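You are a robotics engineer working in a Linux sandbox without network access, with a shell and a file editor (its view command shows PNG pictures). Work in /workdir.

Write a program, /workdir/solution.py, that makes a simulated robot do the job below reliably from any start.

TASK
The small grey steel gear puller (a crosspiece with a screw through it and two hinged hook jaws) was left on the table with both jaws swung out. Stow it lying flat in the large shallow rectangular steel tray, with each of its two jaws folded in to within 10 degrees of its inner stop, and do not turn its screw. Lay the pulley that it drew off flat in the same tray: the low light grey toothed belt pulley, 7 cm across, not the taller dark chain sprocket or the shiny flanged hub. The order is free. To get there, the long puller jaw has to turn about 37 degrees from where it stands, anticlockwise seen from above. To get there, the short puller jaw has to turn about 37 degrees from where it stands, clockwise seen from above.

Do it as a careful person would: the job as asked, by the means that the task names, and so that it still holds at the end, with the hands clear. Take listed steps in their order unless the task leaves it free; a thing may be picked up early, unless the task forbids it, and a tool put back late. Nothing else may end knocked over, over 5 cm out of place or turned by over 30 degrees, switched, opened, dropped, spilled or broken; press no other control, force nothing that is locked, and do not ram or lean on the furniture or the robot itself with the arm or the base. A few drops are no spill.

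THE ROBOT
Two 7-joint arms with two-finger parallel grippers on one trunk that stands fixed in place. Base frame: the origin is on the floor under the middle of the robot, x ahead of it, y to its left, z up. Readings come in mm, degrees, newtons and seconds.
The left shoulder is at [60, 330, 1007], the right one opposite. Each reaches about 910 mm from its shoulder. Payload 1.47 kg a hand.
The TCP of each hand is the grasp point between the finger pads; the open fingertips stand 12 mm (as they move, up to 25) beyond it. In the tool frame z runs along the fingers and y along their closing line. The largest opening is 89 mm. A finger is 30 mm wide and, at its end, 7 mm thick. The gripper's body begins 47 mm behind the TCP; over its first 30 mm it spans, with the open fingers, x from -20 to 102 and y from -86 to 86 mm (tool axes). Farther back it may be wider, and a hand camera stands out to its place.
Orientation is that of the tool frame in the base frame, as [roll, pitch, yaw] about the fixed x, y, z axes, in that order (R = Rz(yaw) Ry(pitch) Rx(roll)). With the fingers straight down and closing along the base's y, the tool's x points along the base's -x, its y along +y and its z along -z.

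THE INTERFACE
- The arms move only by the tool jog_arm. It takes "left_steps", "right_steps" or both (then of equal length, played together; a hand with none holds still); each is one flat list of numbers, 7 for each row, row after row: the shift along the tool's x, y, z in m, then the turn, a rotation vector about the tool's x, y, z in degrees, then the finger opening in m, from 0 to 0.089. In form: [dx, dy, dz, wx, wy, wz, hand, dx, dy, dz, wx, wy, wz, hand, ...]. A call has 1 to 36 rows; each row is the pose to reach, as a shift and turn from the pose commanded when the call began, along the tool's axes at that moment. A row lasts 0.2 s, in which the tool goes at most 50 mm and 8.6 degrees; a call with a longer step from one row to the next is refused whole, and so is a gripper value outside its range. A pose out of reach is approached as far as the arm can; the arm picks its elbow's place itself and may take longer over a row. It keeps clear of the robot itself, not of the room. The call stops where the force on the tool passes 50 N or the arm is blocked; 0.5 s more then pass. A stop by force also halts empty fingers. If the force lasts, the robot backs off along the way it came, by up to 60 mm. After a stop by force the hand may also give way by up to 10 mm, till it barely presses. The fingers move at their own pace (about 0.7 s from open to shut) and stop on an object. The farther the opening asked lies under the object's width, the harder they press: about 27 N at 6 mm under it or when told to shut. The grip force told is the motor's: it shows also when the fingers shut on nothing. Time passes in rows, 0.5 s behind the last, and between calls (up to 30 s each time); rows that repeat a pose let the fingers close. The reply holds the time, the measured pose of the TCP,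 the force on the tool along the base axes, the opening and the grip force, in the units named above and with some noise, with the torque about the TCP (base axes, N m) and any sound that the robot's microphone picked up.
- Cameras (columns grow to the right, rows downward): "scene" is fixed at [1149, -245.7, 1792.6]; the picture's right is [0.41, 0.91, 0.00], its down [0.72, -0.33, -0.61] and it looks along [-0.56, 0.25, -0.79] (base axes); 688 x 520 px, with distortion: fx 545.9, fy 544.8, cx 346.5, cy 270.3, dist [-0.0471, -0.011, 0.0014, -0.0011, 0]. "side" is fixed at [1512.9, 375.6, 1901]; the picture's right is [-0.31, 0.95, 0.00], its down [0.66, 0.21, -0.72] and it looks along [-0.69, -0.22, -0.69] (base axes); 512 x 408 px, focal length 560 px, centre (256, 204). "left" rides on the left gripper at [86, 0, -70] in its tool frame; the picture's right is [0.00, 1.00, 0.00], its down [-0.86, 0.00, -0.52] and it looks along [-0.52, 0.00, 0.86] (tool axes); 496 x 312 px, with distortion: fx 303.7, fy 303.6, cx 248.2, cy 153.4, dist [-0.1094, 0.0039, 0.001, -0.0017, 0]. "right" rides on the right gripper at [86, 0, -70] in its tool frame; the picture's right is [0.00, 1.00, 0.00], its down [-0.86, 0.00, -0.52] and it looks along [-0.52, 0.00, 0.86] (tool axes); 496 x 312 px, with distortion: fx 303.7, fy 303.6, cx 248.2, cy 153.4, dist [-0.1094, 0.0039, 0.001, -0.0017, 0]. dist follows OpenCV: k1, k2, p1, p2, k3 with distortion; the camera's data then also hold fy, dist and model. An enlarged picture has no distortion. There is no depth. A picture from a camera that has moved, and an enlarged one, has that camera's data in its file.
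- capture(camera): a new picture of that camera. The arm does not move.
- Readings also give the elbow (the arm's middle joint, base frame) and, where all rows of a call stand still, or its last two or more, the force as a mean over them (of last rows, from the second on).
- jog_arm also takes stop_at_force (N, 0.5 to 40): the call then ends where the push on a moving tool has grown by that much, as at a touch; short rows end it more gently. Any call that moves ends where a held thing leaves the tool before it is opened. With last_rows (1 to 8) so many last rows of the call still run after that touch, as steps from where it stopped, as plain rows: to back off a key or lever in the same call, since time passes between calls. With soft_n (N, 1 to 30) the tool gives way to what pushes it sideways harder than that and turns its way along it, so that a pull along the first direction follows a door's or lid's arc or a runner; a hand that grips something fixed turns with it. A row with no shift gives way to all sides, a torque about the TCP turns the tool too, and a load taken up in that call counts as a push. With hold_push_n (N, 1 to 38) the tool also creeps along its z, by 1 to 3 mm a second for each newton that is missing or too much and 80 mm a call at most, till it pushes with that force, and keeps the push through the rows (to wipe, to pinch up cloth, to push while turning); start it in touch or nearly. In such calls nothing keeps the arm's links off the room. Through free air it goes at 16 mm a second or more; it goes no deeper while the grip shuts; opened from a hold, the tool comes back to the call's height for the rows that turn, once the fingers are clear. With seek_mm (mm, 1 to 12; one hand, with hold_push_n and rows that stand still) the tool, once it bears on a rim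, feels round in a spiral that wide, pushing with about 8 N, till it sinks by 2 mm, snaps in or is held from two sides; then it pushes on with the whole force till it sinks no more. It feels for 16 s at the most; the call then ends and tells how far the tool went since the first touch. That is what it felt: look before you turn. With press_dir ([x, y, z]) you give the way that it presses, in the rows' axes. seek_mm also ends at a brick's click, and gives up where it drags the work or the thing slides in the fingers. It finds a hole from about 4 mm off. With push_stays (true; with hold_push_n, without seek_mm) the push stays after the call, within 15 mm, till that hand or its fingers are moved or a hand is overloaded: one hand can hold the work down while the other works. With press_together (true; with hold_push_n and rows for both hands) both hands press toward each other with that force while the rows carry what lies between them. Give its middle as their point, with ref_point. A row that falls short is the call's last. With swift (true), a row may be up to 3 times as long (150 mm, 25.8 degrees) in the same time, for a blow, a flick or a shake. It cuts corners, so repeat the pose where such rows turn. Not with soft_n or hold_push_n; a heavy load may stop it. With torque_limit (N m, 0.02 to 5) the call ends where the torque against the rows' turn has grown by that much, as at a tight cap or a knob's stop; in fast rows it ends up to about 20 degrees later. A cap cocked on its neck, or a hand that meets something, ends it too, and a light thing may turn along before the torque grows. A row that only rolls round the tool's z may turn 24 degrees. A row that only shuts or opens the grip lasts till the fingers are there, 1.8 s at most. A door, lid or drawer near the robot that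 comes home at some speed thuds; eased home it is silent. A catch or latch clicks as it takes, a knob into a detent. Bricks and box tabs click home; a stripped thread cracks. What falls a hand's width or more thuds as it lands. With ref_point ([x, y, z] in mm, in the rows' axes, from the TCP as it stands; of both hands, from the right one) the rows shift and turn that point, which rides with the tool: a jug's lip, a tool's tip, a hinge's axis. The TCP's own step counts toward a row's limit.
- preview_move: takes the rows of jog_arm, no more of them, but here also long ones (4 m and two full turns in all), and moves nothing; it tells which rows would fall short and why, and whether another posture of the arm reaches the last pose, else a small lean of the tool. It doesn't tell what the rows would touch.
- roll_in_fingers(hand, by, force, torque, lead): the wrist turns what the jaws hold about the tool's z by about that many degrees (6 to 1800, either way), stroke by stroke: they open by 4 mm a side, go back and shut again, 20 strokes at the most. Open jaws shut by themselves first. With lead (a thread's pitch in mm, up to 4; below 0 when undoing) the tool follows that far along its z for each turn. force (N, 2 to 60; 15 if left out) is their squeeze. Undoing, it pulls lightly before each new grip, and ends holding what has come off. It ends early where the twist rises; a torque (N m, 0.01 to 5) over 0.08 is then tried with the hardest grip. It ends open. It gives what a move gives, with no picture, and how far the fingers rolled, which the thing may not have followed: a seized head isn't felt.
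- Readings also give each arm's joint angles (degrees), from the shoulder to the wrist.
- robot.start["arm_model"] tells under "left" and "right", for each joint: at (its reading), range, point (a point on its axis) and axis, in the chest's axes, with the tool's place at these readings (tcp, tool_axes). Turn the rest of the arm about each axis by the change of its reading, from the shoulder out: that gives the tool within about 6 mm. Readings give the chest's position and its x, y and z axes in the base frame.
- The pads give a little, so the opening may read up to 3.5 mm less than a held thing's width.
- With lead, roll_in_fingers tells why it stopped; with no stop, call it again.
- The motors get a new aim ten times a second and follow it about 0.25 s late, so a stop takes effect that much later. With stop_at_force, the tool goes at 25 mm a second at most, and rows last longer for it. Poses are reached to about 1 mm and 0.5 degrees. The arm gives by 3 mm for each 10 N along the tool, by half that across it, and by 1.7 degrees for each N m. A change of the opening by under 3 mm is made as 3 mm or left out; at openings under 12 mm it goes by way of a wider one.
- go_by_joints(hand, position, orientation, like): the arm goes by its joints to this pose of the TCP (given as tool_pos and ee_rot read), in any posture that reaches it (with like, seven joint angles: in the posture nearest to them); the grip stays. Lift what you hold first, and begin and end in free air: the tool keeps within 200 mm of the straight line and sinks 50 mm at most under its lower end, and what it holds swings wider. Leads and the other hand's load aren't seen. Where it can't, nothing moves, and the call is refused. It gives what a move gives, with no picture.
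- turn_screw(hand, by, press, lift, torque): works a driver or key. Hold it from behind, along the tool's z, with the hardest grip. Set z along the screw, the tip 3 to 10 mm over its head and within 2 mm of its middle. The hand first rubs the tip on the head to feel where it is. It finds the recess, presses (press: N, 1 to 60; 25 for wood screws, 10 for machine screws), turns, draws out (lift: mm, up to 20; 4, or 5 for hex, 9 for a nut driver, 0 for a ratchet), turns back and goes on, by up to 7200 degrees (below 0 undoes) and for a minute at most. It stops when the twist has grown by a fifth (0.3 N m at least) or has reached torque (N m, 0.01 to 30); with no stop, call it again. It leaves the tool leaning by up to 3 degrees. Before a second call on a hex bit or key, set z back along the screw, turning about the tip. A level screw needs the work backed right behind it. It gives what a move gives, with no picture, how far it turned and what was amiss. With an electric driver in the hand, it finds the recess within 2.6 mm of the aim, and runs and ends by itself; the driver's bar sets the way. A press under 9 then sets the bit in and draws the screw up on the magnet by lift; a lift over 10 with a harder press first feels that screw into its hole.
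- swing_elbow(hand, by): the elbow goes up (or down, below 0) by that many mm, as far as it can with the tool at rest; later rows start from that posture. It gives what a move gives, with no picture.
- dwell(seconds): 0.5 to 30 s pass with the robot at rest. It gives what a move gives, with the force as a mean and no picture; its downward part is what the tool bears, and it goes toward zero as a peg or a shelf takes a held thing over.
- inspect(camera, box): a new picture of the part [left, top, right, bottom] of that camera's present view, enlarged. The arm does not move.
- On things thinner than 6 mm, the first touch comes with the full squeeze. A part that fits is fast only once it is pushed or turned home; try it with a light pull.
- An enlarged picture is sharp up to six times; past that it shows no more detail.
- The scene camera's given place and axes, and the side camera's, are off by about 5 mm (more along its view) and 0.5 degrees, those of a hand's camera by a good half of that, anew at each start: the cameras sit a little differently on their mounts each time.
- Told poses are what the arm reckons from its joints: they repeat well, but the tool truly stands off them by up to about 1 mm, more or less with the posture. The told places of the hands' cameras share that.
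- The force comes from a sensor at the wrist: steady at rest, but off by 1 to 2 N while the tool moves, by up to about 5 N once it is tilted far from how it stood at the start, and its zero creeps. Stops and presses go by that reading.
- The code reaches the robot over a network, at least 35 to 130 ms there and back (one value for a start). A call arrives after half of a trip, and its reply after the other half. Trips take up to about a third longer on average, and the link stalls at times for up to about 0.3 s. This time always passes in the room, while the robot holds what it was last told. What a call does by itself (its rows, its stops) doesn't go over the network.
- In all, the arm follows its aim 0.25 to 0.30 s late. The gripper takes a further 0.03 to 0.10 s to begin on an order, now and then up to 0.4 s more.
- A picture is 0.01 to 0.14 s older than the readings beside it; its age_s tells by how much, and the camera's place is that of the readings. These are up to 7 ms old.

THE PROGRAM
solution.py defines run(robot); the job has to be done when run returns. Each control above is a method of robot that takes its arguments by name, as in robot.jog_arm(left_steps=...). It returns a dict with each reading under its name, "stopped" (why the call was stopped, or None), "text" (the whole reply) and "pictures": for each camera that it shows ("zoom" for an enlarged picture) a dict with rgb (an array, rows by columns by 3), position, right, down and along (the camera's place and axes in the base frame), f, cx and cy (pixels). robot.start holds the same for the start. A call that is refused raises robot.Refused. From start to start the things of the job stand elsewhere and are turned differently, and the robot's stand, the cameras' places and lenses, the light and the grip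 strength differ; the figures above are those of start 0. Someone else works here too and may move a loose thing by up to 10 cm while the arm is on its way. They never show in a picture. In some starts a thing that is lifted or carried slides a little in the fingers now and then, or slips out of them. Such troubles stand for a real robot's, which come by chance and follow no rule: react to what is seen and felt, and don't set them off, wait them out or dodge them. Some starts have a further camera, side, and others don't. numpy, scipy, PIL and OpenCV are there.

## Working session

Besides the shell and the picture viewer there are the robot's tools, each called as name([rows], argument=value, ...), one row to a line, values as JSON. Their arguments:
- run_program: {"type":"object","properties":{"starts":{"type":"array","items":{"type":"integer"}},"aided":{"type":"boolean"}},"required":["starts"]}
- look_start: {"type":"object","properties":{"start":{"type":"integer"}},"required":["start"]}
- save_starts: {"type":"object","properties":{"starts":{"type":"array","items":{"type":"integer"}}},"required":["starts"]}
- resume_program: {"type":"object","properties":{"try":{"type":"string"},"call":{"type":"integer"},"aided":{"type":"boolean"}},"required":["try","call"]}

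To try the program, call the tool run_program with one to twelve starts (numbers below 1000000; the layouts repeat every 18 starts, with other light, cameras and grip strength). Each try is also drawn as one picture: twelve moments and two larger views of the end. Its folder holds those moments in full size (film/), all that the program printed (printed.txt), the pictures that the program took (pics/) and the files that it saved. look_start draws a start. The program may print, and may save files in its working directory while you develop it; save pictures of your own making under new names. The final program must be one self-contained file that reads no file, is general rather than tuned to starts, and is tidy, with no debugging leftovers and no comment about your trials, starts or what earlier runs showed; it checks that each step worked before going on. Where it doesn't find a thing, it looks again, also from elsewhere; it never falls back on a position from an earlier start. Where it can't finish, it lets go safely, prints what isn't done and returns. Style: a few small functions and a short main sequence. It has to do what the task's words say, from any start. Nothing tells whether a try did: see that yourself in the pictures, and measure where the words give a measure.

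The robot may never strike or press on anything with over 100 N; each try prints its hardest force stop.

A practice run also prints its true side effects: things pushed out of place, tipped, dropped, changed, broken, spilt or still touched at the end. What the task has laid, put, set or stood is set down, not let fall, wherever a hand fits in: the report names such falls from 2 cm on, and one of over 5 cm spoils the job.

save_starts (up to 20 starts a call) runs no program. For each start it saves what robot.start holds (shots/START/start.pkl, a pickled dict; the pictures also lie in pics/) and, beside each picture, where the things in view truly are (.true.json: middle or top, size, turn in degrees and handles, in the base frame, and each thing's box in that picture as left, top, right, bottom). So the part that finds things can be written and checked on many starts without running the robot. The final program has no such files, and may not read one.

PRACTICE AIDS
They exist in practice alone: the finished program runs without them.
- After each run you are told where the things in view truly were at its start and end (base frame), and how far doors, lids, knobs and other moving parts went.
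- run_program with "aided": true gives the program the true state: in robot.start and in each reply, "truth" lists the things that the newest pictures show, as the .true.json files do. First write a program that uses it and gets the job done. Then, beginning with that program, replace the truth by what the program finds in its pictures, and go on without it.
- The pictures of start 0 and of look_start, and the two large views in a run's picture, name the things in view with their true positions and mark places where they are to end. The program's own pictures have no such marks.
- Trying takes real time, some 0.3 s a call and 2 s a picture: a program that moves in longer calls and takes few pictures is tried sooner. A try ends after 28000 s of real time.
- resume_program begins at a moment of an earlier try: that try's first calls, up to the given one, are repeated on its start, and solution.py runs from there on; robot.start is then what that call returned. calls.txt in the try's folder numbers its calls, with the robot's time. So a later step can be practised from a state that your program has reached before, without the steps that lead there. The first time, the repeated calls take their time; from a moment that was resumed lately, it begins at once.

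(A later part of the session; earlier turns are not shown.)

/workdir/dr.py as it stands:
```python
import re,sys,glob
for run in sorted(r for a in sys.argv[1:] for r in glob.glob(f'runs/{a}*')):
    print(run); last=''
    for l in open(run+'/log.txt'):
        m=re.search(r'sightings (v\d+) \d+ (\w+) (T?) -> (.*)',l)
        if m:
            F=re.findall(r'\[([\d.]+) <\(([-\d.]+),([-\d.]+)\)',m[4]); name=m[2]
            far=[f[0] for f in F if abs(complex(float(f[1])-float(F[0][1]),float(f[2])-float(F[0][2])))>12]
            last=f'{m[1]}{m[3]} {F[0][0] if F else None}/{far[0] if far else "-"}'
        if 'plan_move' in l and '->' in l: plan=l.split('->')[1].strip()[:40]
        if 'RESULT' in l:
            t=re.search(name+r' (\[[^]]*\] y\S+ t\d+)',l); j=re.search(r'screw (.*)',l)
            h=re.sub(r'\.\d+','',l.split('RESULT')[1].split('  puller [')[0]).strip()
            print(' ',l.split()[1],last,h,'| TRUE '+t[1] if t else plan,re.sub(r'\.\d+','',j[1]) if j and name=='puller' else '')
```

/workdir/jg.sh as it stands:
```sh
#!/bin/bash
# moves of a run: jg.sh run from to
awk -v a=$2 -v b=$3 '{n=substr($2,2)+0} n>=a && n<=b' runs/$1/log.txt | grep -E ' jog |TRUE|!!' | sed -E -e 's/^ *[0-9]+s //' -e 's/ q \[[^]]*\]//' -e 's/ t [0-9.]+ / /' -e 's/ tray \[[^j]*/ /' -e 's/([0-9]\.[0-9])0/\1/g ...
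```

```bash
cd /workdir; sed -n 520,1062p dev/main.py
```

```text
        return [(points[k], turns[k].as_matrix(), wanted[k]) for k in (*picks.tolist(), len(points) - 1)]

    def follow(self, waypoints, touch=None):
        """Go through waypoints. With touch, stop at that force and tell whether it came to that."""
        path = self.path(waypoints, 5 if touch else 30 if self.load else 45)
        for first in range(0, len(path), 30):
            part = path[first:first + 30]
            stopped = self.play([self.row(p, axes, self.opening) for p, axes, _ in part + part[-1:]],
                                **({'stop_at_force': touch} if touch else {}))
            self.angles = min(part, key=lambda pose: np.linalg.norm(pose[0] - self.position)
                              + 100 * np.linalg.norm(pose[1] - self.axes))[2]
            if self.load and self.width < self.load.thing.width - 8:
                lost, self.load = self.load.thing, None
                lost.lay(lost.pose._replace(place=flat(self.position)))
                raise Trouble(f'the {lost.name} slipped out of the fingers')
            if stopped and touch:
                return True
            if stopped or np.linalg.norm(self.position - part[-1][0]) > 8:
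                raise Trouble(f'the {self.side} hand was held up on its way')
        return False

    def waypoint(self, position, angles=None):
        if angles is None:
            return np.array([*position, *self.angles])
        bearing = self.bearing(flat(position))
        return np.array([*position, bearing + wrap(angles[0] - bearing), *angles[1:]])

    def move(self, position, angles=None, touch=None):
        return self.follow([self.waypoint(position, angles)], touch)

    def set_fingers(self, opening):
        self.opening = opening
        self.play([self.row(self.position, self.axes, opening)] * 4)

    def parts_in_view(self):
        """Corners of what hides the bench from the hand's own camera: the fingers and their load."""
        y, z = self.width / 2, fingertip(self.width)
        profile = [(y - 4, z + 4), (y + 11, z + 4), (y - 4, z - 44), (y + 20, z - 32), (y + 28, z - 52)]
        parts = [[(x, side * across, along) for x in (-19, 19) for across, along in profile] for side in (-1, 1)]
        if self.load:
            parts.append(np.vstack([1.1 * self.load.underside - [0, 0, rise] for rise in (0, 30)]))
        return [self.position + np.array(part) @ self.axes.T for part in parts]

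    def snap(self):
        return View(self.robot.capture(camera=self.side)['pictures'][self.side], self)

    def viewpoint(self, place, height, lean=CAMERA_LEAN, swivel=0.0):
        """The pose of the tool that puts its camera over a place."""
        angles = (self.bearing(place) + swivel, lean, 0.0)
        return xyz(place, height) - hand_axes(*angles) @ CAMERA, angles

    def rest_pose(self):
        return xyz(flat(self.shoulder) + 280, 300), (0.0, 0.0, 0.0)


# ---------------------------------------------------------------- the height map

def map_cells(places):
    cells = (places - MAP_CORNER) / MAP_CELL + 0.5 + 0.5j
    return (np.clip(cells.imag.astype(int), 0, MAP_SHAPE[0] - 1), np.clip(cells.real.astype(int), 0, MAP_SHAPE[1] - 1))


def map_patch(corners, margin=0):
    """The cells of the map inside a polygon or within a margin of it."""
    polygon = np.column_stack(map_cells(np.array(corners))[::-1]).astype(np.int32)
    patch = cv2.fillPoly(np.zeros(MAP_SHAPE, np.uint8), [polygon], 1)
    return cv2.polylines(patch, [polygon], True, 1, 1 + int(2 * margin / MAP_CELL)) > 0


def depth_within(region):
    """How far each cell of the map lies inside a region, up to 250 mm."""
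    cells = cv2.distanceTransform(region.astype(np.uint8), cv2.DIST_L2, 5)
    return (MAP_CELL * np.minimum(cells, 250 / MAP_CELL)).astype(np.uint8)


class HeightMap:
    """Votes of stereo pairs on where there is a surface and where there is air."""

    def __init__(self):
        self.surface, self.air = np.zeros((2, len(MAP_LEVELS), *MAP_SHAPE), np.uint8)

    def add(self, a, b):
        heights, corner, step = stereo(a, b)
        (top, bottom), (left, right) = map_cells(a.place + np.array([-330 - 330j, 330 + 330j]))
        first = MAP_CORNER + MAP_CELL * complex(left, top)
        for k, level in enumerate(MAP_LEVELS):
            spread = a.height / (a.height - level)
            gain, shift = MAP_CELL * spread / step, (a.place + (first - a.place) * spread - corner) / step
            warp = np.array([[gain.real, -gain.imag, shift.real], [gain.imag, gain.real, shift.imag]])
            met = cv2.warpAffine(heights, warp, (int(right - left), int(bottom - top)), borderValue=np.nan,
                                 flags=cv2.WARP_INVERSE_MAP | cv2.INTER_NEAREST)
            self.surface[k, top:bottom, left:right] += abs(met - level) <= 4
            self.air[k, top:bottom, left:right] += met < level - 4

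    def solid(self, k):
        solid = (self.surface[k] >= 2) & (self.surface[k] > self.air[k] // 2)
        _, labels, stats, _ = cv2.connectedComponentsWithStats(solid.astype(np.uint8))
        return solid & (stats[labels, cv2.CC_STAT_AREA] >= 20)

    def heights(self):
        heights = np.zeros(MAP_SHAPE, np.float32)
        for k, level in enumerate(MAP_LEVELS):
            heights[self.solid(k)] = level
        return heights

    def bench(self):
        """The bench top: the hull of the stretches in which a surface was seen at its height."""
        level = cv2.blur((self.solid(0) | self.solid(1)).astype(np.float32), (21, 21)) > 0.7
        bench = np.zeros(MAP_SHAPE, np.uint8)
        if level.any():
            cv2.fillConvexPoly(bench, cv2.convexHull(cv2.findNonZero(level.astype(np.uint8))), 1)
        return bench > 0


class Room:
    """The level distance to the nearest obstacle, from any point over the bench."""

    def __init__(self, heights):
        self.gaps = np.array([depth_within(heights < max(level, LEAST_OBSTACLE)) for level in (*MAP_LEVELS, np.inf)])

    def gap(self, places, heights=0.0):
        levels = np.clip(np.asarray(heights) / 4 - 0.5, 0, len(MAP_LEVELS)).astype(int)
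        return self.gaps[(levels, *map_cells(places))].astype(float)


# ---------------------------------------------------------------- looking around

class Workplace:
    """The arms and all that they have seen."""

    def __init__(self, robot):
        self.arms = [Arm(robot, 'right'), Arm(robot, 'left')]
        self.tray, self.puller, self.pulley = self.things = Tray(), Puller(), Pulley()
        self.bench = np.zeros(MAP_SHAPE, bool)
        self.clutter = np.zeros(MAP_SHAPE, np.float32)  # the heights of all but the things of the job that were found
        self.others = self.clutter                      # the same, as it was when all three were found

    def heights(self, without=None):
        """The clutter as surveyed, with the things of the job where they were last seen."""
        heights = self.clutter.copy()
        for thing in self.things:
            if thing is not without and thing.place is not None:
                patch = map_patch(thing.on_bench(thing.border()))
                if thing is self.tray:
                    patch &= ~map_patch(thing.on_bench(flat(np.array(thing.floor))))
                heights[patch] = np.maximum(heights[patch], thing.top() + 2)
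        return heights

    def travel(self, arm, position, angles):
        """Bring an empty hand to a pose: up, across above all that is in the way, and down."""
        way = map_patch([flat(arm.position), flat(position)], 125)
        level = max(arm.position[2], position[2], BENCH_TOP + self.heights()[way].max() + 55)
        if level > arm.position[2] + 5:
            arm.move(np.append(arm.position[:2], level))
        arm.opening = OPEN
        arm.move(np.append(position[:2], level), angles)
        if level > position[2] + 1:
            arm.move(position)

    def carry(self, arm, position, angles):
        """Bring a load over a place, keeping low, over the bench, and off tall things as far as may be."""
        ground = ndimage.maximum_filter(self.heights(without=arm.load.thing), 17)
        hazard = 10 + ndimage.maximum_filter(ground, 21) + 2 * np.maximum(80.0 - depth_within(self.bench), 0)
        sagging = arm.load.underside + 0.4 * abs(arm.load.underside[:, :1]) * [0, 0, 1]
        points = np.vstack([hand_points(arm.load.thing.width), sagging])
        poses = np.linspace(arm.waypoint(arm.position), arm.waypoint(position, angles), 60)
        axes = [hand_axes(*pose[3:]) for pose in poses]

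        def cost(places):
            strain = [max(arm.stretch(xyz(place, 120), turned) - ARM_LENGTH, 0) for place, turned in zip(places, axes)]
            return (hazard[map_cells(places)] + 2 * np.array(strain)).mean() * abs(np.diff(places)).sum()

        bow = 1j * flat(position - arm.position) * np.sin(np.linspace(0, np.pi, len(poses)))
        places = min((flat(poses) + share * bow for share in np.arange(-0.3, 0.31, 0.05)), key=cost)
        needed = np.zeros(len(places))
        for k, _ in product(range(len(places)), range(3)):
            body = points @ arm.within_reach(xyz(places[k], needed[k]), axes[k]).T
            needed[k] = max(needed[k], (ground[map_cells(places[k] + flat(body))] - body[:, 2]).max() + 18)
        poses[:, :3] = xyz(places, (needed - 0.7 * abs(places[:, None] - places)).max(1))
        if poses[0, 2] > arm.position[2]:
            arm.move(poses[0, :3])
        arm.follow(poses[1:])

    def rest(self, but=None):
        for arm in self.arms:
            if arm is not but and np.linalg.norm(arm.position - arm.rest_pose()[0]) > 15:
                self.travel(arm, *arm.rest_pose())


def sweep(work, arm, heights):
    """Take pictures on a fan around an arm's shoulder, outward as far as the bench goes, and map them."""
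    work.rest(but=arm)
    views, rings = [], [(470, 22), (600, CAMERA_LEAN), (730, CAMERA_LEAN)]
    for fan in ([-26, -13, 0], [12], [24], [36], [48], [60]):
        stations = []
        for angle in fan:
            stations += [(flat(arm.shoulder) + radius * turn(arm.outward * angle), lean, 0) for radius, lean in rings]
            rings.reverse()
        if views:
            bench = heights.bench()
            stations = [station for station in stations if bench[map_cells(station[0])]]
        else:
            stations[3:3] = [(flat(arm.shoulder) + radius * turn(-20 * arm.outward), CAMERA_LEAN, swivel)
                             for radius, swivel in ((640, 55), (550, -55))]
        pairs = []
        for place, lean, swivel in stations:
            work.travel(arm, *arm.viewpoint(place, 380, lean, swivel))
            view = arm.snap()
            pairs += [(view, other) for other in views if 80 < abs(view.place - other.place) < 170]
            views.append(view)
        if not pairs:
            break
        arm.marks += [(a, b, *common_marks(a, b)) for a, b in pairs]
        arm.mount[:] = fit_mount(arm.marks)
        for a, b in pairs:
            heights.add(a, b)
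            heights.add(b, a)
    return views


def look_at(work, place, height, asides):
    """Pictures of a place by the nearer hand, from points that lie outward (real) or aside (imaginary) of it."""
    arm = min(work.arms, key=lambda arm: abs(place - flat(arm.shoulder)) - 200 * arm.mount.any())
    work.rest(but=arm)
    distance, outward = abs(place - flat(arm.shoulder)), turn(arm.bearing(place))
    radius = np.clip(distance - 20, 460, 770)
    lean = CAMERA_LEAN + np.clip(np.degrees(np.arctan2(distance - 20 - radius, height)), -30, 20)
    views = []
    for aside in asides:
        work.travel(arm, *arm.viewpoint(flat(arm.shoulder) + (radius + aside) * outward, height, lean))
        views.append(arm.snap())
    return views


def look_for(work, thing, near, again=True):
    """Look at a place from two sides, or from four if need be; tell whether the thing is there or close by."""
    views = look_at(work, near, thing.view_height, (-45j, 45j))
    fits = sightings(views, thing, [near], work.others, tumbled=False)
    if thing is not work.tray and not (fits and fits[0][0] > thing.least_score and abs(fits[0][1].tilt) < LEAST_TILT):
        views += look_at(work, near, thing.view_height, (45, -45))
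        fits = sightings(views, thing, [near], work.others, tumbled=work.others.any())
    if not fits:
        return False
    score, pose = fits[0]
    if again and abs(pose.place - near) > 45 and score > 0.75 * thing.least_score:
        return look_for(work, thing, pose.place, again=False)
    if score < thing.least_score:
        return False
    in_tray = thing is not work.tray and work.tray.place is not None and work.tray.holds(pose.place)
    ground = TRAY_FLOOR if in_tray else 0.0
    if thing is work.tray or pose.base < ground + 7 and abs(pose.tilt) < LEAST_TILT:
        _, pose = refine(views, thing, pose._replace(base=ground, tilt=0j))
    thing.lay(pose)
    if thing is work.puller:
        thing.jaws = measure_jaws(views, thing)
    return True


def survey(work):
    """Map the bench afresh and find the things of the job on it."""
    heights = HeightMap()
    views = [view for arm in work.arms for view in sweep(work, arm, heights)]
    work.clutter, work.bench = heights.heights(), heights.bench()
    centres = [centre for centre in lattice(range(120, 1100, 240), range(-960, 961, 240)).ravel()
               if min(abs(view.place - centre) for view in views) < 250]
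    for thing in work.things:
        thing.place = None
        for tumbled in (False, True)[:1 + (work.others.any() and thing is not work.tray)]:
            for score, pose in sightings(views, thing, centres, work.others, tumbled):
                if thing.place is None and score > 0.75 * thing.least_score and look_for(work, thing, pose.place):
                    for border in (pose.place + thing.border() * turn(pose.yaw), thing.on_bench(thing.border())):
                        work.clutter[map_patch(border, 12) & (work.clutter <= thing.top() + 10)] = 0
                        if thing is work.tray:
                            work.clutter[map_patch(border, 4)] = 0
                        if tumbled:
                            work.clutter[map_patch(border, 30)] = work.others[map_patch(border, 30)]
            if thing.place is not None:
                break
    if all(thing.place is not None for thing in work.things):
        work.others = work.clutter


# ---------------------------------------------------------------- planning

Plan = namedtuple('Plan', 'cost arm grip yaw spot spot_yaw to_tray')
YAWS = np.arange(-180.0, 180.0, 10.0)


def squeeze_cost(gap):
    return np.where(gap < 2, np.inf, 60 / np.clip(gap, 2, 30))


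def grip_pose(grip, place, yaw, base):
    return xyz(place + grip.place * turn(yaw), base + grip.height), (yaw + grip.heading, grip.lean, grip.roll)


def grip_costs(arm, room, grip, places, yaws, base):
    """How awkward a grip is on a thing at each yaw (rows) and place (columns); infinite where it can't be."""
    points = hand_points(grip.opening) @ hand_axes(grip.heading, grip.lean, grip.roll).T
    costs = np.full((len(yaws), len(places)), np.inf)
    for row, yaw in zip(costs, yaws):
        positions, angles = grip_pose(grip, places, yaw, base)
        stretch = arm.stretch(positions + [0, 0, 15], hand_axes(*angles))
        twist = abs(wrap(angles[0] - arm.bearing(flat(positions))))
        able = (stretch < ARM_LENGTH) & (stretch > 200) & (twist < 150) & (base + grip.height + points[:, 2].min() > 0)
        gaps = room.gap(flat(positions[able])[:, None] + flat(points) * turn(yaw), base + grip.height + points[:, 2])
        row[able] = squeeze_cost(gaps.min(1)) + 0.15 * np.maximum(stretch[able] - 620, 0) + (twist[able] / 110) ** 2
    return costs + grip.cost


def lying_costs(room, thing, places):
    """How tight it is for a thing to lie at each yaw and place."""
    points = np.concatenate([thing.border(), thing.border() / 2, [0]])
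    return np.array([2 * squeeze_cost(room.gap(places[:, None] + points * turn(yaw)).min(1) - 4) for yaw in YAWS])


def tray_spots(work, room, thing, arm):
    """Places in the tray and the cost of the thing's lying there: the puller towards one end, the pulley the other."""
    tray = work.tray
    places = tray.on_bench(lattice(np.arange(-60, 61, 10), np.arange(-100, 101, 10)).ravel())
    ends = sorted(tray.on_bench(np.array([-100j, 100j])), key=lambda end: abs(end - flat(arm.shoulder)))
    costs = lying_costs(room, thing, places) + 0.03 * abs(places - ends[thing is work.pulley])
    if thing is work.puller:
        costs += np.min([grip_costs(arm, room, grip, places, YAWS, TRAY_FLOOR) for grip in FOLD_GRIPS], 0)
    return places, costs


def bench_spots(work, room, thing):
    """Free places of the bench top between the arms, and the cost of the thing's lying there."""
    places = lattice(np.arange(250, 900, 12), np.arange(-450, 450, 12)).ravel()
    inland = depth_within(work.bench)[map_cells(places)].astype(float)
    shared = np.all([abs(places - flat(arm.shoulder)) < 830 for arm in work.arms], 0)
    free = shared & (inland > 45) & (room.gap(places) > 35) & ~work.tray.holds(places)
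    return places[free], lying_costs(room, thing, places[free]) + 0.05 * np.maximum(100 - inland[free], 0)


def cheapest(costs, places):
    if not costs.size:
        return np.inf, None, None
    row, column = np.unravel_index(costs.argmin(), costs.shape)
    return costs[row, column], places[column], YAWS[row]


def taking_cost(arm, room, grip, thing, yaw, shifts=np.zeros(1)):
    return grip_costs(arm, room, tilted(grip, thing.tilt / turn(yaw)), thing.place + shifts, [yaw], thing.base)[0]


def plan_move(work, thing):
    """The best next move of a thing: into the tray, or to a spot from which another grip takes it there."""
    room = Room(work.heights(without=thing))
    yaws = np.arange(-180.0, 180.0, 4.0) if thing.is_round else [thing.yaw]
    spots, lying = bench_spots(work, room, thing)
    plans, halfway, onward = [], [], np.full(lying.shape, np.inf)
    for arm in work.arms:
        goals, stowed = tray_spots(work, room, thing, arm)
        for grip in thing.grips:
            taking, yaw = min((taking_cost(arm, room, grip, thing, yaw)[0], yaw) for yaw in yaws)
            stowing, *goal = cheapest(stowed + grip_costs(arm, room, grip, goals, YAWS, TRAY_FLOOR), goals)
            plans.append(Plan(taking + stowing, arm, grip, yaw, *goal, True))
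            at_spots = grip_costs(arm, room, grip, spots, YAWS, 0.0)
            halfway.append((taking + at_spots, arm, grip, yaw))
            onward = np.minimum(onward, (at_spots.min(0) if thing.is_round else at_spots) + stowing)
    for costs, arm, grip, yaw in halfway:
        cost, *spot = cheapest(costs + lying + onward, spots)
        plans.append(Plan(cost, arm, grip, yaw, *spot, False))
    return min(plans, key=lambda plan: plan.cost)


def way_out(work, plan):
    """The small level shift that takes the puller's screw clear of its neighbours, which would turn it as it rises."""
    puller = work.puller
    room = Room(work.heights(without=puller))
    shifts = np.append(0, np.outer([5, 9], turn(np.arange(0, 360, 15))))
    head, border = (room.gap(puller.on_bench(own) + shifts[:, None]).min(1) for own in (puller.head, puller.border()))
    costs = taking_cost(plan.arm, room, plan.grip, puller, plan.yaw, shifts) + 0.1 * abs(shifts)
    return shifts[(costs - 2 * np.minimum(head, 26) - np.minimum(border, 12)).argmin()]


def plan_fold(work):
    """The cost, arm and grip for closing the fingers over the ends of the puller's jaws."""
    puller = work.puller
    room = Room(work.heights(without=puller))
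    return min(((taking_cost(arm, room, grip, puller, puller.yaw)[0], arm, grip)
                for arm in work.arms for grip in FOLD_GRIPS), key=lambda choice: choice[0])


# ---------------------------------------------------------------- handling

def above(position, height):
    return position + [0, 0, height]


def check_place(arm, thing, tolerance):
    """See from close by that a thing still lies where it did, and tell its pose as seen from there."""
    view = arm.snap()
    score, pose = refine([view], thing, thing.pose)
    if score > 0.35 and abs(pose.place - thing.place) < tolerance:
        return pose
    points, _, heights = posed(thing.outline, thing.yaw, thing.tilt)
    out_of_sight = view.plan(thing.place + points[None], thing.base + heights)[1].mean() < 0.15
    if out_of_sight or abs(thing.missed_at - thing.place) < 3:  # or a proper look has found it there after all
        return thing.pose
    thing.missed_at = thing.place
    raise Trouble(f'the {thing.name} is no longer where it was')


def reach_down(work, arm, thing, grip, yaw):
    """Bring the open fingers down around a thing."""
    work.rest(but=arm)
    grip, upward = tilted(grip, thing.tilt / turn(yaw)), 30 * attitude(0, thing.tilt)[:, 2]
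    position, angles = grip_pose(grip, thing.place, yaw, thing.base)
    work.travel(arm, above(position + upward, 60), angles)
    seen = check_place(arm, thing, 6)
    position, angles = grip_pose(grip, seen.place, yaw + seen.yaw - thing.yaw, thing.base)
    arm.opening = grip.opening
    touched = arm.move(position + upward, angles, touch=7) or arm.move(position, touch=7)
    if touched and arm.position[2] > position[2] + 4:
        raise Trouble(f'the hand met something on its way down to the {thing.name}')
    check_place(arm, thing, 7)
    return position


def pick_up(work, thing, plan):
    arm, grip = plan.arm, plan.grip
    shift = way_out(work, plan) if thing is work.puller else 0
    position = reach_down(work, arm, thing, grip, plan.yaw)
    arm.set_fingers(thing.width + 2)
    arm.set_fingers(thing.width - 14)
    if abs(arm.width - thing.width + 1) > 6:
        arm.set_fingers(grip.opening)
        raise Trouble(f'the fingers did not close on the {thing.name} as they should')
    underside = vector(thing.border() - grip.place, -grip.height) @ hand_axes(*grip[:3])
    arm.load = Load(thing, underside, (position + vector(shift), arm.angles))
    if shift:
        arm.move(position + vector(shift, 2), touch=10)
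    arm.move(position + vector(shift, 12))


def let_go(arm):
    opening, arm.load = min(arm.load.thing.width + 14, OPEN), None
    arm.set_fingers(opening)
    arm.move(above(arm.position, 50))


def set_down(work, thing, plan):
    """Carry the thing to its spot, lower it until it rests there, and let go."""
    arm, base = plan.arm, TRAY_FLOOR if plan.to_tray else 0.0
    position, angles = grip_pose(plan.grip, plan.spot, plan.spot_yaw, base)
    work.carry(arm, position, angles)
    if plan.to_tray:
        check_place(arm, work.tray, 12)
    if not arm.move(above(position, -12), touch=6):
        raise Trouble(f'the {thing.name} found nothing to rest on')
    if arm.position[2] > position[2] + 4:
        arm.move(above(position, -12), touch=10)  # rights a thing that has tilted in the fingers
    if arm.position[2] > position[2] + 14:
        raise Trouble(f'the {thing.name} met something on its way down')
    thing.lay(Pose(plan.spot, plan.spot_yaw, base, 0j, thing.outline))
    let_go(arm)


def free_hands(work):
    """Put what a hand still holds back where it was taken from."""
    for arm in work.arms:
        if arm.load:
            position, angles = arm.load.origin
            work.carry(arm, position, angles)
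            arm.move(above(position, -12), touch=6)
            let_go(arm)


def fold_jaws(work, arm, grip):
    """Close the fingers over the ends of both jaws, with the fingertips just above the tray's floor."""
    puller = work.puller
    position = reach_down(work, arm, puller, grip, puller.yaw)
    for openings in np.array_split(np.arange(85.0, puller.folded_width - 1, -4.0), 7):
        arm.play([arm.row(above(position, fingertip(opening - 4) - fingertip(OPEN)), arm.axes, opening)
                  for opening in openings])
    puller.folded_width = max(puller.folded_width - 4, 25)
    arm.set_fingers(45)
    arm.move(above(arm.position, 50))


# ---------------------------------------------------------------- the job

def is_stowed(work, thing):
    return (work.tray.place is not None and thing.place is not None and thing.base == TRAY_FLOOR and not thing.tilt
            and work.tray.holds(thing.on_bench(thing.border())).all())


def still_to_do(work):
    jobs = [f'the {thing.name} is not in the tray' for thing in (work.puller, work.pulley) if not is_stowed(work, thing)]
    return jobs + ([] if work.puller.is_folded() else ["the puller's jaws are not folded in"])


def look_again(work, things):
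    if not all(thing.place is not None and look_for(work, thing, thing.place) for thing in things):
        survey(work)
    for thing in work.things:
        if thing.place is None:
            raise Trouble(f'the {thing.name} was not found')


def next_step(work):
    """Do the next step of the job, and tell which things it may have moved."""
    for thing in (work.puller, work.pulley):
        if is_stowed(work, thing):
            if thing is work.pulley or thing.is_folded():
                continue
            cost, arm, grip = plan_fold(work)
            if np.isfinite(cost):
                fold_jaws(work, arm, grip)
                return [thing]
        plan = plan_move(work, thing)
        if np.isfinite(plan.cost):
            pick_up(work, thing, plan)
            set_down(work, thing, plan)
            return [thing]
    work.tray.place = None
    raise Trouble('there is no clear way to the tray')


def run(robot):
    work = Workplace(robot)
    unsure = work.things
    for _ in range(14):
        try:
            free_hands(work)
            look_again(work, unsure)
            if still_to_do(work):
                unsure = next_step(work)
            elif unsure is work.things:
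                break
            else:
                unsure = work.things
        except (Trouble, robot.Refused) as trouble:
            print('Looking again:', trouble)
            unsure = work.things
            if 'no clear way' in str(trouble) or 'not found' in str(trouble): break
    free_hands(work)
    work.rest()
    for job in still_to_do(work):
        print('Not done:', job)
```

```bash
cd /workdir; cat dev/hook.py; cat dev/ld.py; cat dev/mock.py; cat sm.py; cat lg.sh
```

```text
# ======== development hook
import pickle as _pk, time as _tm, builtins as _bi
_log = open('log.txt', 'w'); _T = {}; _views = []; _n = [0]; _t0 = _tm.time()
np.set_printoptions(precision=2, suppress=True, linewidth=220, legacy='1.25')
def _f(x):
    if isinstance(x, (complex, np.complexfloating)): return f'({x.real:.1f},{x.imag:.1f})'
    if isinstance(x, (float, np.floating)): return f'{x:.2f}'
    if isinstance(x, Pose): return f'<{_f(x.place)} y{x.yaw:.1f} b{x.base:.1f} t({x.tilt.real:.0f},{x.tilt.imag:.0f}) n{len(x.outline)}>'
    if isinstance(x, Grip): return f'g({x.heading:.0f} l{x.lean:.0f} r{x.roll:.0f} h{x.height:.0f})'
    if isinstance(x, np.ndarray) and x.size > 8: return ''
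    if isinstance(x, Arm): return x.side
    if isinstance(x, Thing): return x.name
    if isinstance(x, View): return f'v{x.idx}'
    if isinstance(x, (Workplace, HeightMap, Room)): return ''
    if isinstance(x, (list, tuple)): return '[' + ' '.join(map(_f, x[:8])) + ']'
    return str(x)
def _say(*a):
    _bi.print(f'{_tm.time()-_t0:4.0f}s #{_n[0]}', *map(_f, a), file=_log, flush=True)
def print(*a):
    _bi.print(f'#{_n[0]}', *a); _say('!!', *a)
def _tr():
    g = _T.get; o = ''
    for n, k in (('two-jaw gear puller', 'puller'), ('toothed timing pulley', 'pulley'), ('stainless drip tray', 'tray')):
        if g(n): o += f" {k} {[int(v) for v in g(n)['centre']]} y{g(n)['yaw']:.0f} t{g(n)['tilt']}"
    return o + ' jaws/screw ' + str([g(n, {}).get('now') for n in ('long puller jaw', 'short puller jaw', 'puller forcing screw')])
class _Rob:
    def __init__(s, r): s.r = r; s.start = r.start; s.Refused = r.Refused; s.last = ''; s.note(r.start)
    def note(s, rep):
        for t in rep.get('truth', []): _T[t['name']] = t
        if _T and _tr() != s.last: s.last = _tr(); _say('   TRUE', s.last)
    def __getattr__(s, name):
        def call(**kw):
            _n[0] += 1
            rep = getattr(s.r, name)(**kw)
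            if name == 'jog_arm':
                side = 'left' if 'left_steps' in kw else 'right'
                odd = [l for l in rep['text'].split('\n') if not l.startswith(('left_', 'right_', 'chest', 't:')) and 'joints allow' not in l and 'mean' not in l]
                _say('     jog', side[0], len(kw[side+'_steps'])//7, kw.get('stop_at_force', ''), 't', rep['t'], rep[side+'_tool_pos'], rep[side+'_ee_rot'], 'w', rep[side+'_grip_width'], rep[side+'_grasp_force'], 'F', rep[side+'_wrist_force'], 'q', str([round(q) for q in rep[side+'_joint angles']]), *(['ODD', str(odd)] if odd else []))
            s.note(rep)
            return rep
        return call
def _wrapf(name, pre=False):
    f = globals().get(name)
    if f is None: return
    def g(*a, **k):
        if pre: _say('>', name, *a[1:2])
        r = f(*a, **k)
        if not pre: _say(name, *([sum(len(m[2]) for m in a[0])] if name == 'fit_mount' else [a[0][-1], len(a[0]), a[1], 'T' * bool(k.get('tumbled', a[-1] is True))] if name == 'sightings' else [] if name in ('way_out', 'measure_jaws') else a), '->', r)
        return r
    globals()[name] = g
for _x in ('sightings', 'measure_jaws', 'plan_move', 'plan_fold', 'fit_mount', 'way_out', 'look_for'): _wrapf(_x)
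for _x in ('survey', 'pick_up', 'set_down', 'fold_jaws', 'recover'): _wrapf(_x, True)
_rf = refine
def refine(views, *a, **k):
    r = _rf(views, *a, **k)
    if len(views) == 1: _say('refine1', views, a[0], r[0], r[1].place - a[1].place, r[1].yaw - a[1].yaw)
    return r
_vi = View.__init__
def _vinit(s, pic, arm):
    _vi(s, pic, arm); s.idx = len(_views); s.side = arm.side; s.truth = dict(_T); s.call = _n[0]; _views.append(s)
View.__init__ = _vinit
_W = []; _wi = Workplace.__init__
def _winit(s, r): _wi(s, r); _W.append(s)
Workplace.__init__ = _winit
_run = run
def run(robot):
    try: _run(_Rob(robot))
    finally:
        _pk.dump(dict(views=[v.__dict__ for v in _views], clutter=_W[0].clutter.astype(np.uint8), others=_W[0].others.astype(np.uint8), bench=_W[0].bench, start={k: v for k, v in robot.start.items() if k != 'pictures'}), open('views.pkl', 'wb'))
import pickle, numpy as np, cv2, sys
sys.path.insert(0,'/workdir/dev')
import main as M
from main import *
np.set_printoptions(precision=2, suppress=True, linewidth=200, legacy='1.25')
NAMES={'puller':'two-jaw gear puller','pulley':'toothed timing pulley','tray':'stainless drip tray'}
def load(run):
    d=pickle.load(open(f'/workdir/runs/{run}/views.pkl','rb'))
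    vs=[]
    for x in d['views']:
        v=View.__new__(View); v.__dict__.update(x); vs.append(v)
    d['views']=vs
    return d
def truth(v,name):
    t=v.truth.get(NAMES[name])
    return (complex(*t['centre'][:2]), t['yaw'], t['foot_top_z'][0]-860, t['tilt']) if t else None
def show(v, overlays=(), scale=1):
    im=cv2.resize(v.picture['rgb'][:,:,::-1].copy(),None,fx=scale,fy=scale,interpolation=cv2.INTER_CUBIC)
    for outline,place,yaw,base,colr in overlays:
        px=(v.pixels(xyz(place+outline[:,0]*turn(yaw), base+outline[:,2].real))+0.5)*scale
        for p in px: cv2.circle(im,(int(p[0]),int(p[1])),0,colr,-1)
    cv2.putText(im,f'v{v.idx} #{v.call}',(3,14),0,0.5,(0,255,255),1)
    return im
def grid(ims,cols,out):
    h=max(i.shape[0] for i in ims); w=max(i.shape[1] for i in ims)
    rows=-(-len(ims)//cols); G=np.zeros((rows*h,cols*w,3),np.uint8)
    for k,i in enumerate(ims):
        if i.ndim==2: i=cv2.cvtColor(i,cv2.COLOR_GRAY2BGR)
        G[k//cols*h:k//cols*h+i.shape[0],k%cols*w:k%cols*w+i.shape[1]]=i
    cv2.imwrite('/workdir/v/'+out,G)
def ortho(v,place,half,height=10,cell=0.5):
    s=np.arange(half,-half,-cell)
    P=place+s[:,None]+1j*s[None,:]
    px=v.pixels(xyz(P,height))
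    im=cv2.remap(v.picture['rgb'][:,:,::-1].copy(),px,None,cv2.INTER_CUBIC)
    cv2.putText(im,f'v{v.idx} #{v.call}',(3,14),0,0.5,(0,255,255),1)
    return im
def hmap(h,x0=250,x1=1100,y0=-700,y1=750,scale=1):
    (r0,r1),(c0,c1)=map_cells(np.array([x0+1j*y0,x1+1j*y1]))
    a=h[r0:r1,c0:c1].T[::-1,::-1].astype(float)
    im=cv2.applyColorMap((np.sqrt(a/170)*255).clip(0,255).astype(np.uint8),cv2.COLORMAP_TURBO)
    return cv2.resize(im,None,fx=scale,fy=scale,interpolation=cv2.INTER_NEAREST)
# kinematic smoke test of planning and handling on a saved map: python3 mock.py RUN...
from ld import *
import time
class Rob:
    class Refused(Exception): pass
    def __init__(s,start):
        s.start=start; s.st=dict(start); s.trace=[]
    def jog_arm(s,stop_at_force=None,**kw):
        (k,rows),=kw.items(); side=k[:-6]; rows=np.reshape(rows,(-1,7)); assert len(rows)<=36
        p=np.array(s.st[side+'_tool_pos']); R=Rotation.from_euler('xyz',s.st[side+'_ee_rot'],degrees=True)
        lp,lr=np.zeros(3),Rotation.identity(); stop=None; arm=[a for a in W[0].arms if a.side==side][0]
        for r in rows:
            q=Rotation.from_rotvec(r[3:6],degrees=True)
            assert np.linalg.norm(r[:3]-lp)<=0.05 and np.degrees((q*lr.inv()).magnitude())<=8.6 and 0<=r[6]<=0.089,r
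            lp,lr=r[:3],q; pos=p+R.apply(r[:3])*1000
            if arm.load: s.trace.append((arm.load.thing.name,pos))
        if stop_at_force==6: stop='touch'; pos=pos+[0,0,12]
        w=r[6]*1000
        if abs(w-27)<.01: w=41
        if abs(w-57)<.01 and (arm.load or len(rows)==4): w=70
        s.st.update({side+'_tool_pos':list(pos),side+'_ee_rot':list((R*lr).as_euler('xyz',degrees=True)),side+'_grip_width':w,'stopped':stop})
        return s.st
W=[None]; ims=[]
for run in sys.argv[1:]:
    d=load(run); rob=Rob(d['start']); print(run)
    def survey(work):
        W[0]=work; work.clutter=work.others=d['clutter'].astype(np.float32); work.bench=d['bench']
        for t in work.things:
            p,y,b,_=next(truth(v,t.name) for v in d['views'] if truth(v,t.name)); t.lay(Pose(p,y,0.0,0j,t.outline))
    M.survey=survey; M.look_for=lambda *a,**k: True; M.check_place=lambda arm,t,*a: t.pose
    def pm(work,t):
        t0=time.time(); p=plan_move(work,t)
        print(f'  {t.name} {time.time()-t0:.0f}s cost {p.cost:.1f}',p.arm.side,p.grip[:3],f'h{p.grip.height:.0f} yaw {p.yaw:.0f}',np.round(p.spot or 0),p.spot_yaw,p.to_tray, np.round(way_out(work,p),1) if t is work.puller else ''); return p
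    M.plan_move=pm
    def fj(work,*a): fold_jaws(work,*a); work.puller.jaws=[-4,-4]
    M.fold_jaws=fj
    M.run(rob)
    im=hmap(np.where(d['bench'],W[0].heights()+2,0),200,1000,-560,740)
    for k,(n,p) in enumerate(rob.trace):
        c=(int((740-p[1])/2),int((1000-p[0])/2)); col=(255,255,255) if n=='puller' else (0,0,0)
        cv2.circle(im,c,1,col,-1)
        if k%2==0 and abs(flat(p-rob.trace[k-1][1]))>8: cv2.putText(im,f'{p[2]-885:.0f}',(c[0],c[1]+(10 if n=='puller' else -4)),0,0.3,col,1)
    ims.append(im)
grid(ims,2,'mock.png')
# summary of runs: python3 sm.py 011
import re,sys,glob
for run in sorted(r for a in sys.argv[1:] for r in glob.glob(f'runs/{a}*')):
    L=open(run+'/log.txt').read(); o=run[5:]
    for n in ('tray','puller','pulley'):
        S=re.findall(r'sightings v\d+ \d+ '+n+r'  -> \[\[([\d.]+) <[^>]*>\](?: \[([\d.]+))?',L); R=re.findall(r'refine1 \S+ '+n+r' ([\d.]+)',L)
        o+=f" | {n} {min([a for a,b in S] or ['-'])}/{max([b for a,b in S] or ['-'])} c{min([r for r in R if float(r)>0] or ['-'])}"
    o+=' | '+' '.join(f'{n[-1]}{a[0].upper()}{float(c):.0f}(l{l}r{r})' for n,c,a,l,r in re.findall(r'plan_move +(\w+) -> \[(\S+) (\w+) g\(\S+ l(\S+) r(\S+)',L))
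    T=re.findall(r'puller \[.*?\] y\S+ t(\d+) pulley \[.*?\] y\S+ t(\d+)',L)
    if T: o+=f' | tilt {max(int(a) for a,b in T)} {max(int(b) for a,b in T)}'
    print(o.replace(' 0.',' .').replace('/0.','/.').replace('c0.','c.'), L.split('\n')[-2].split()[0])
#!/bin/bash
# short log of a run: lg.sh run [from] [to]
awk -v a=${2:-0} -v b=${3:-9999} '{n=substr($2,2)+0} n>=a && n<=b' runs/$1/log.txt | grep -vE ' jog |TRUE|look_for|fit_mount|> pick|> set' | sed -E -e 's/^ *([0-9]+)s //' -e 's/sightings /S /' -e 's/(-> \[\[[^]]*\] \[[0-9.]*).*/\1/' -e 's/ n[0-9]+>/>/' -e 's/[][]//g' -e 's/([0-9][0-9])\.[0-9]+/\1/g' -e 's/  +/ /g'| cut -c1-150
```

View /workdir/start0/pics/000_scene.png

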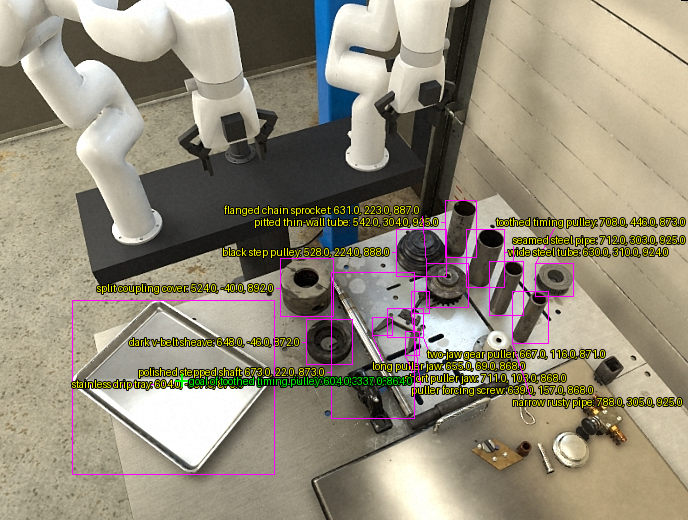

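```bash
cd /workdir; python3 dr.py 012 | cut -c1-220; ls runs; cat dev/drop.py
```

```text
runs/012_start13
  #113 v38 0.91/0.32 0 puller <(590,-96) y-87 b0 t(0,0) n315> [20 17] | TRUE [590, -97, 871] y-88 t0 [20, 16, 1441]
  #122 v41 0.93/0.34 0 puller <(590,-96) y-87 b0 t(0,0) n315> [20 17] | TRUE [590, -97, 871] y-88 t0 [20, 16, 1441]
  #131 v44 0.92/0.34 0 puller <(591,-96) y-87 b0 t(0,0) n315> [20 17] | TRUE [590, -97, 871] y-88 t0 [20, 16, 1441]
  #140 v47 0.92/0.33 0 puller <(590,-96) y-87 b0 t(0,0) n315> [20 17] | TRUE [590, -97, 871] y-88 t0 [20, 16, 1441]
  #149 v50 0.91/0.32 0 puller <(591,-96) y-87 b0 t(0,0) n315> [20 17] | TRUE [590, -97, 871] y-88 t0 [20, 16, 1441]
  #158 v53 0.91/0.29 0 puller <(591,-96) y-87 b0 t(0,0) n315> [20 17] | TRUE [590, -97, 871] y-88 t0 [20, 16, 1441]
  #187 v63T 0.69/0.54 0 pulley <(650,-124) y0 b12 t(-10,19) n236> | TRUE [654, -123, 885] y-105 t21 
  #207 v68 0.68/- 1 pulley <(628,-285) y0 b4 t(0,0) n236> | TRUE [626, -286, 877] y-172 t0 
  #229 v74 0.82/- 0 pulley <(659,-62) y0 b23 t(0,1) n236> | TRUE [658, -64, 897] y-141 t0 
  #249 v79 0.67/- 1 pulley <(627,-284) y0 b4 t(0,0) n236> | TRUE [626, -285, 877] y139 t0 
  #271 v85 0.76/- 0 pulley <(634,-215) y0 b4 t(0,0) n236> | TRUE [633, -216, 877] y152 t0 
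  #306 v95T 0.79/0.61 0 pulley <(665,-20) y0 b23 t(5,-1) n236> | TRUE [664, -23, 897] y145 t0 
  #326 v100 0.69/- 1 pulley <(629,-285) y0 b4 t(0,0) n236> | TRUE [628, -287, 877] y-178 t0 
  #355 v110T 0.79/0.48 0 pulley <(669,-92) y0 b17 t(29,11) n236> | TRUE [670, -100, 889] y-158 t31 
  #375 v115 0.65/- 1 pulley <(628,-284) y0 b4 t(0,0) n236> | TRUE [626, -286, 877] y130 t0 
  #398 v121T 0.80/0.62 0 pulley <(624,13) y0 b14 t(-24,-9) n236> | TRUE [622, 19, 887] y170 t25 
  #409 v121T 0.80/0.62 !! the fingers did not close on the pulley as they should [22.44 right g(0 l0 r0 h21) 20.00 (627.1 
  #416 v125 0.70/- 1 pulley <(616,40) y0 b0 t(0,0) n236> | TRUE [616, 40, 873] y164 t0 
runs/012_start15
  #114 v38 0.89/0.37 0 puller <(639,-47) y-10 b0 t(0,0) n315> [41 34] | TRUE [640, -47, 871] y-10 t0 [41, 34, 1439]
  #132 v42 0.93/0.28 0 puller <(607,-28) y2 b0 t(0,0) n315> [42 40] | TRUE [608, -29, 871] y3 t0 [42, 37, 1442]
  #156 v48 0.84/0.36 0 puller <(583,7) y-102 b0 t(0,0) n315> [45 29] | TRUE [584, 7, 871] y-102 t0 [44, 29, 1444]
  #169 v51 0.82/0.33 0 puller <(583,7) y-102 b0 t(0,0) n315> [44 30] | TRUE [584, 7, 871] y-102 t0 [44, 29, 1444]
  #182 v54 0.82/0.44 0 puller <(583,7) y-102 b0 t(0,0) n315> [45 30] | TRUE [584, 7, 871] y-102 t0 [44, 29, 1444]
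  #195 v57 0.83/0.34 0 puller <(583,7) y-102 b0 t(0,0) n315> [45 29] | TRUE [584, 7, 871] y-102 t0 [44, 29, 1444]
  #217 v62 0.68/- 0 pulley <(581,-204) y0 b4 t(0,0) n236> | TRUE [582, -204, 877] y53 t0 
  #243 v68 0.64/- 0 pulley <(661,-51) y0 b0 t(0,0) n236> | TRUE [662, -51, 873] y91 t0 
  #266 v74T 0.74/0.57 0 pulley <(581,155) y0 b11 t(-19,1) n236> | TRUE [582, 160, 885] y-178 t21 
  #272 v74T 0.74/0.57 !! the pulley is no longer where it was [18.90 left g(0 l8 r0 h23) -76.00 (542.1 
  #281 v80 0.73/- 1 pulley <(629,234) y0 b0 t(0,0) n236> | TRUE [630, 235, 873] y-45 t0 
  #302 v84 0.73/- 0 pulley <(630,234) y0 b0 t(0,0) n236> | TRUE [631, 235, 873] y-45 t0 
  #323 v88 0.73/- 0 pulley <(631,234) y0 b0 t(0,0) n236> | TRUE [632, 235, 873] y-45 t0 
  #343 v92 0.74/- 0 pulley <(631,234) y0 b0 t(0,0) n236> | TRUE [632, 234, 873] y-45 t0 
runs/012_start5
  #108 v37T 0.92/0.37 0 puller <(570,-206) y-72 b9 t(10,1) n315> [35 25] | TRUE [571, -207, 880] y-72 t8 [34, 22, 1440]
  #129 v42 0.88/0.31 1 puller <(512,-292) y-48 b4 t(0,0) n315> [34 30] | TRUE [513, -292, 875] y-48 t0 [34, 28, 1440]
  #150 v48T 0.89/0.29 0 puller <(569,-237) y-36 b8 t(5,-7) n315> [39 23] | TRUE [568, -238, 880] y-36 t9 [39, 21, 1438]
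  #171 v53 0.86/0.40 1 puller <(511,-294) y-50 b4 t(0,0) n315> [39 26] | TRUE [512, -294, 875] y-50 t0 [39, 24, 1438]
  #205 v63T 0.36/0.30 lost | TRUE [616, -10, 904] y-3 t27 [26, 7, 1439]
  #229 v68 0.79/- 0 pulley <(503,-308) y0 b4 t(0,0) n236> | TRUE [504, -307, 877] y49 t0 
  #250 v74T 0.68/0.41 0 pulley <(582,-142) y0 b11 t(-20,-2) n236> | TRUE [582, -137, 885] y68 t21 
  #270 v79 0.83/- 1 pulley <(537,-392) y0 b4 t(0,0) n236> | TRUE [537, -391, 877] y82 t0 
  #299 v89T 0.72/- 0 pulley <(589,-237) y0 b10 t(2,-12) n236> | TRUE [587, -237, 885] y120 t13 
  #319 v94 0.80/- 1 pulley <(536,-392) y0 b4 t(0,0) n236> | TRUE [537, -391, 877] y150 t0 
  #348 v104T 0.80/0.55 0 pulley <(622,-100) y0 b14 t(24,-10) n236> | TRUE [620, -105, 887] y-148 t27 
  #368 v109 0.83/- 1 pulley <(536,-392) y0 b4 t(0,0) n236> | TRUE [537, -391, 877] y84 t0 
  #391 v115T 0.70/0.48 0 pulley <(630,82) y0 b0 t(0,0) n211> | TRUE [630, 82, 873] y-179 t180 
  #414 v121T 0.80/0.52 0 pulley <(607,-92) y0 b14 t(19,-19) n211> | TRUE [603, -96, 887] y124 t154 
  #434 v126 0.72/- 1 pulley <(536,-391) y0 b4 t(0,0) n211> | TRUE [537, -391, 877] y118 t180 
002_start0
003_start0
005_start8
006_start15
006_start16
006_start17
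006_start7
007_start0
008_start12
008_start13
008_start17
008_start7
009_start13
009_start15
009_start7
010_start13
010_start15
010_start7
011_start10
011_start14
011_start15
011_start2
011_start5
012_start13
012_start15
012_start5

# ======== drop practice
import random
_drop=[False]; _pl=Arm.play
def _play(s, rows, **o):
    if _drop[0] and s.load and len(rows) > 8 and not o:
        ys=[(s.position+s.axes@np.array(r[:3])*1000)[1] for r in rows]
        ok=[k for k,y in enumerate(ys) if -230+_Y[0]<y<70+_Y[0]] or list(range(len(rows)))
        k=random.choice(ok); _drop[0]=False
        rows=[list(r) for r in rows[:k+2]]
        for r in rows[k:]: r[6]=(s.load.thing.width+8)/1000
        _pl(s, rows); _pl(s,[s.row(s.position,s.axes,s.opening)]*8)
        return True
    return _pl(s, rows, **o)
Arm.play=_play; _Y=[0]
def _run(robot):
    work=Workplace(robot); look_again(work, work.things); random.seed(robot.start['left_tool_pos'][0]+SEED)
    _Y[0]=_T['polished stepped shaft']['centre'][1]-22
    for thing in [getattr(work,n) for n in ORDER]:
        for i in range(COUNT):
            plan=plan_move(work,thing)
            if thing.place.imag<-100+_Y[0]:
                room=Room(work.heights(without=thing)); arm=work.arms[0]; spots,lying=bench_spots(work,room,thing)
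                lying=lying+1000*(spots.imag<50+_Y[0]); c=[]
                for g in thing.grips:
                    tk,yaw=min((taking_cost(arm,room,g,thing,y)[0],y) for y in (np.arange(-180.,180,8) if thing.is_round else [thing.yaw]))
                    cost,*sp=cheapest(lying+grip_costs(arm,room,g,spots,YAWS,0.0),spots); c.append(Plan(tk+cost,arm,g,yaw,*sp,False))
                plan=min(c,key=lambda p:p.cost)
            try:
                _drop[0]=plan.arm.side=='right'
                pick_up(work,thing,plan); set_down(work,thing,plan)
            except Trouble as e: _say('!!',str(e))
            _drop[0]=False; ok=False
            for j in range(4):
                try:
                    free_hands(work)
                    if not look_for(work,thing,thing.place): _say('RESULT lost',_tr()); break
                    _say('RESULT',j,thing,thing.pose,getattr(thing,'jaws',''),_tr())
                    if not thing.tilt: ok=True; break
                    plan=plan_move(work,thing)
                    if not np.isfinite(plan.cost): _say('RESULT no plan'); break
                    pick_up(work,thing,plan); set_down(work,thing,plan)
                except Trouble as e: _say('RESULT !!',str(e))
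            if not ok: break
```

```bash
cd /workdir; ./lg.sh 012_start13 108 131; grep -n plan_move runs/012_start13/log.txt | head -4 | cut -c1-200;  ./lg.sh 012_start15 150 170; ./jg.sh 012_start13 113 122 | cut -c1-200
```

```text
#109 S v36 2 puller -> 0.95 <(590,-95) y-87 b-1.2 t(2,-0)> 0.32
#113 S v38 2 puller -> 0.91 <(591,-95) y-87 b0.1 t(3,-3)> 0.32
#113 measure_jaws -> 20 17
#113 RESULT 0 puller <(590,-96) y-87 b0.0 t(0,0)> 20 17 puller 590, -97, 871 y-88 t0 pulley 690, 116, 873 y-90 t0 tray 574, -320, 870 y-57 t0 jaws/scr
#113 plan_move puller -> inf right g(0 l0 r0 h32) -87 (541,-318) 10 True
#113 way_out -> (0.0,0.0)
#116 refine1 v39 puller 0.89 (-0.7,-1.1) 0.38
#117 !! the hand met something on its way down to the puller
#122 S v41 2 puller -> 0.93 <(591,-95) y-87 b-0.6 t(2,-2)> 0.34
#122 measure_jaws -> 20 17
#122 RESULT 0 puller <(590,-96) y-87 b0.0 t(0,0)> 20 17 puller 590, -97, 871 y-88 t0 pulley 690, 116, 873 y-90 t0 tray 574, -320, 870 y-57 t0 jaws/scr
#122 plan_move puller -> inf right g(0 l0 r0 h32) -87 (541,-318) 10 True
#122 way_out -> (0.0,0.0)
#125 refine1 v42 puller 0.91 (-1.1,-0.8) 0.44
#126 !! the hand met something on its way down to the puller
#131 S v44 2 puller -> 0.92 <(591,-95) y-87 b-0.1 t(3,-2)> 0.34
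#131 measure_jaws -> 20 17
#131 RESULT 0 puller <(591,-96) y-87 b0.0 t(0,0)> 20 17 puller 590, -97, 871 y-88 t0 pulley 690, 116, 873 y-90 t0 tray 574, -320, 870 y-57 t0 jaws/scr
#131 plan_move puller -> inf right g(0 l0 r0 h32) -87 (541,-318) 10 True
#131 way_out -> (0.0,0.0)
73: 188s #89 plan_move  puller -> [17.46 right g(180 l10 r0 h29) -83.88 (552.0,-335.1) -150.00 True]
110: 246s #113 plan_move  puller -> [inf right g(0 l0 r0 h32) -87.59 (541.0,-318.4) 10.00 True]
125: 278s #122 plan_move  puller -> [inf right g(0 l0 r0 h32) -87.80 (541.0,-318.4) 10.00 True]
140: 310s #131 plan_move  puller -> [inf right g(0 l0 r0 h32) -87.62 (541.0,-318.4) 10.00 True]
#152 S v46 2 puller -> 0.70 <(584,7.6) y-101 b-0.3 t(1,-4)> 0.38
#156 S v48 2 puller -> 0.84 <(583,7.8) y-102 b0.2 t(2,-2)> 0.36
#156 measure_jaws -> 45 29
#156 RESULT 0 puller <(583,7.3) y-102 b0.0 t(0,0)> 45 29 puller 584, 7, 871 y-102 t0 pulley 705, 205, 873 y35 t0 tray 552, -223, 870 y88 t0 jaws/screw
#156 plan_move puller -> inf right g(0 l0 r0 h32) -102 (520,-241) 20 True
#156 way_out -> (0.0,0.0)
#161 refine1 v49 puller 0.90 (0.2,0.5) -0.25
#162 !! the hand met something on its way down to the puller
#169 S v51 2 puller -> 0.82 <(583,7.9) y-102 b0.7 t(3,-2)> 0.33
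#169 measure_jaws -> 44 30
#169 RESULT 0 puller <(583,7.2) y-102 b0.0 t(0,0)> 44 30 puller 584, 7, 871 y-102 t0 pulley 705, 205, 873 y35 t0 tray 552, -223, 870 y88 t0 jaws/screw
#169 plan_move puller -> inf right g(0 l0 r0 h32) -102 (520,-241) 20 True
#169 way_out -> (0.0,0.0)
#114 jog r 21 [592 -83 1055] [-179 -0.2 -87] w 88 0.0 F [-0.2 -0.2 -0.3]
#115 jog r 4 [590 -83 982] [179 0.2 -87] w 88 0.1 F [0.0 0.0 -0.1]
#117 jog r 15 7 [591 -84 946] [179 0.2 -87] w 55 0.4 F [-0.1 -0.3 0.5] ODD ["stopped in row 11 (right hand): touch
#117 !! the hand met something on its way down to the puller
#118 jog r 5 [590 -84 1055] [-179 0.1 -87] w 55 0.1 F [-0.1 0.1 -0.2]
#119 jog r 19 [554 -157 1055] [179 -30 19] w 88 0.0 F [-0.4 0.1 0.0]
#121 jog r 4 [521 -80 1055] [179 -31 28] w 88 0.0 F [-0.2 0.2 -0.1]
```

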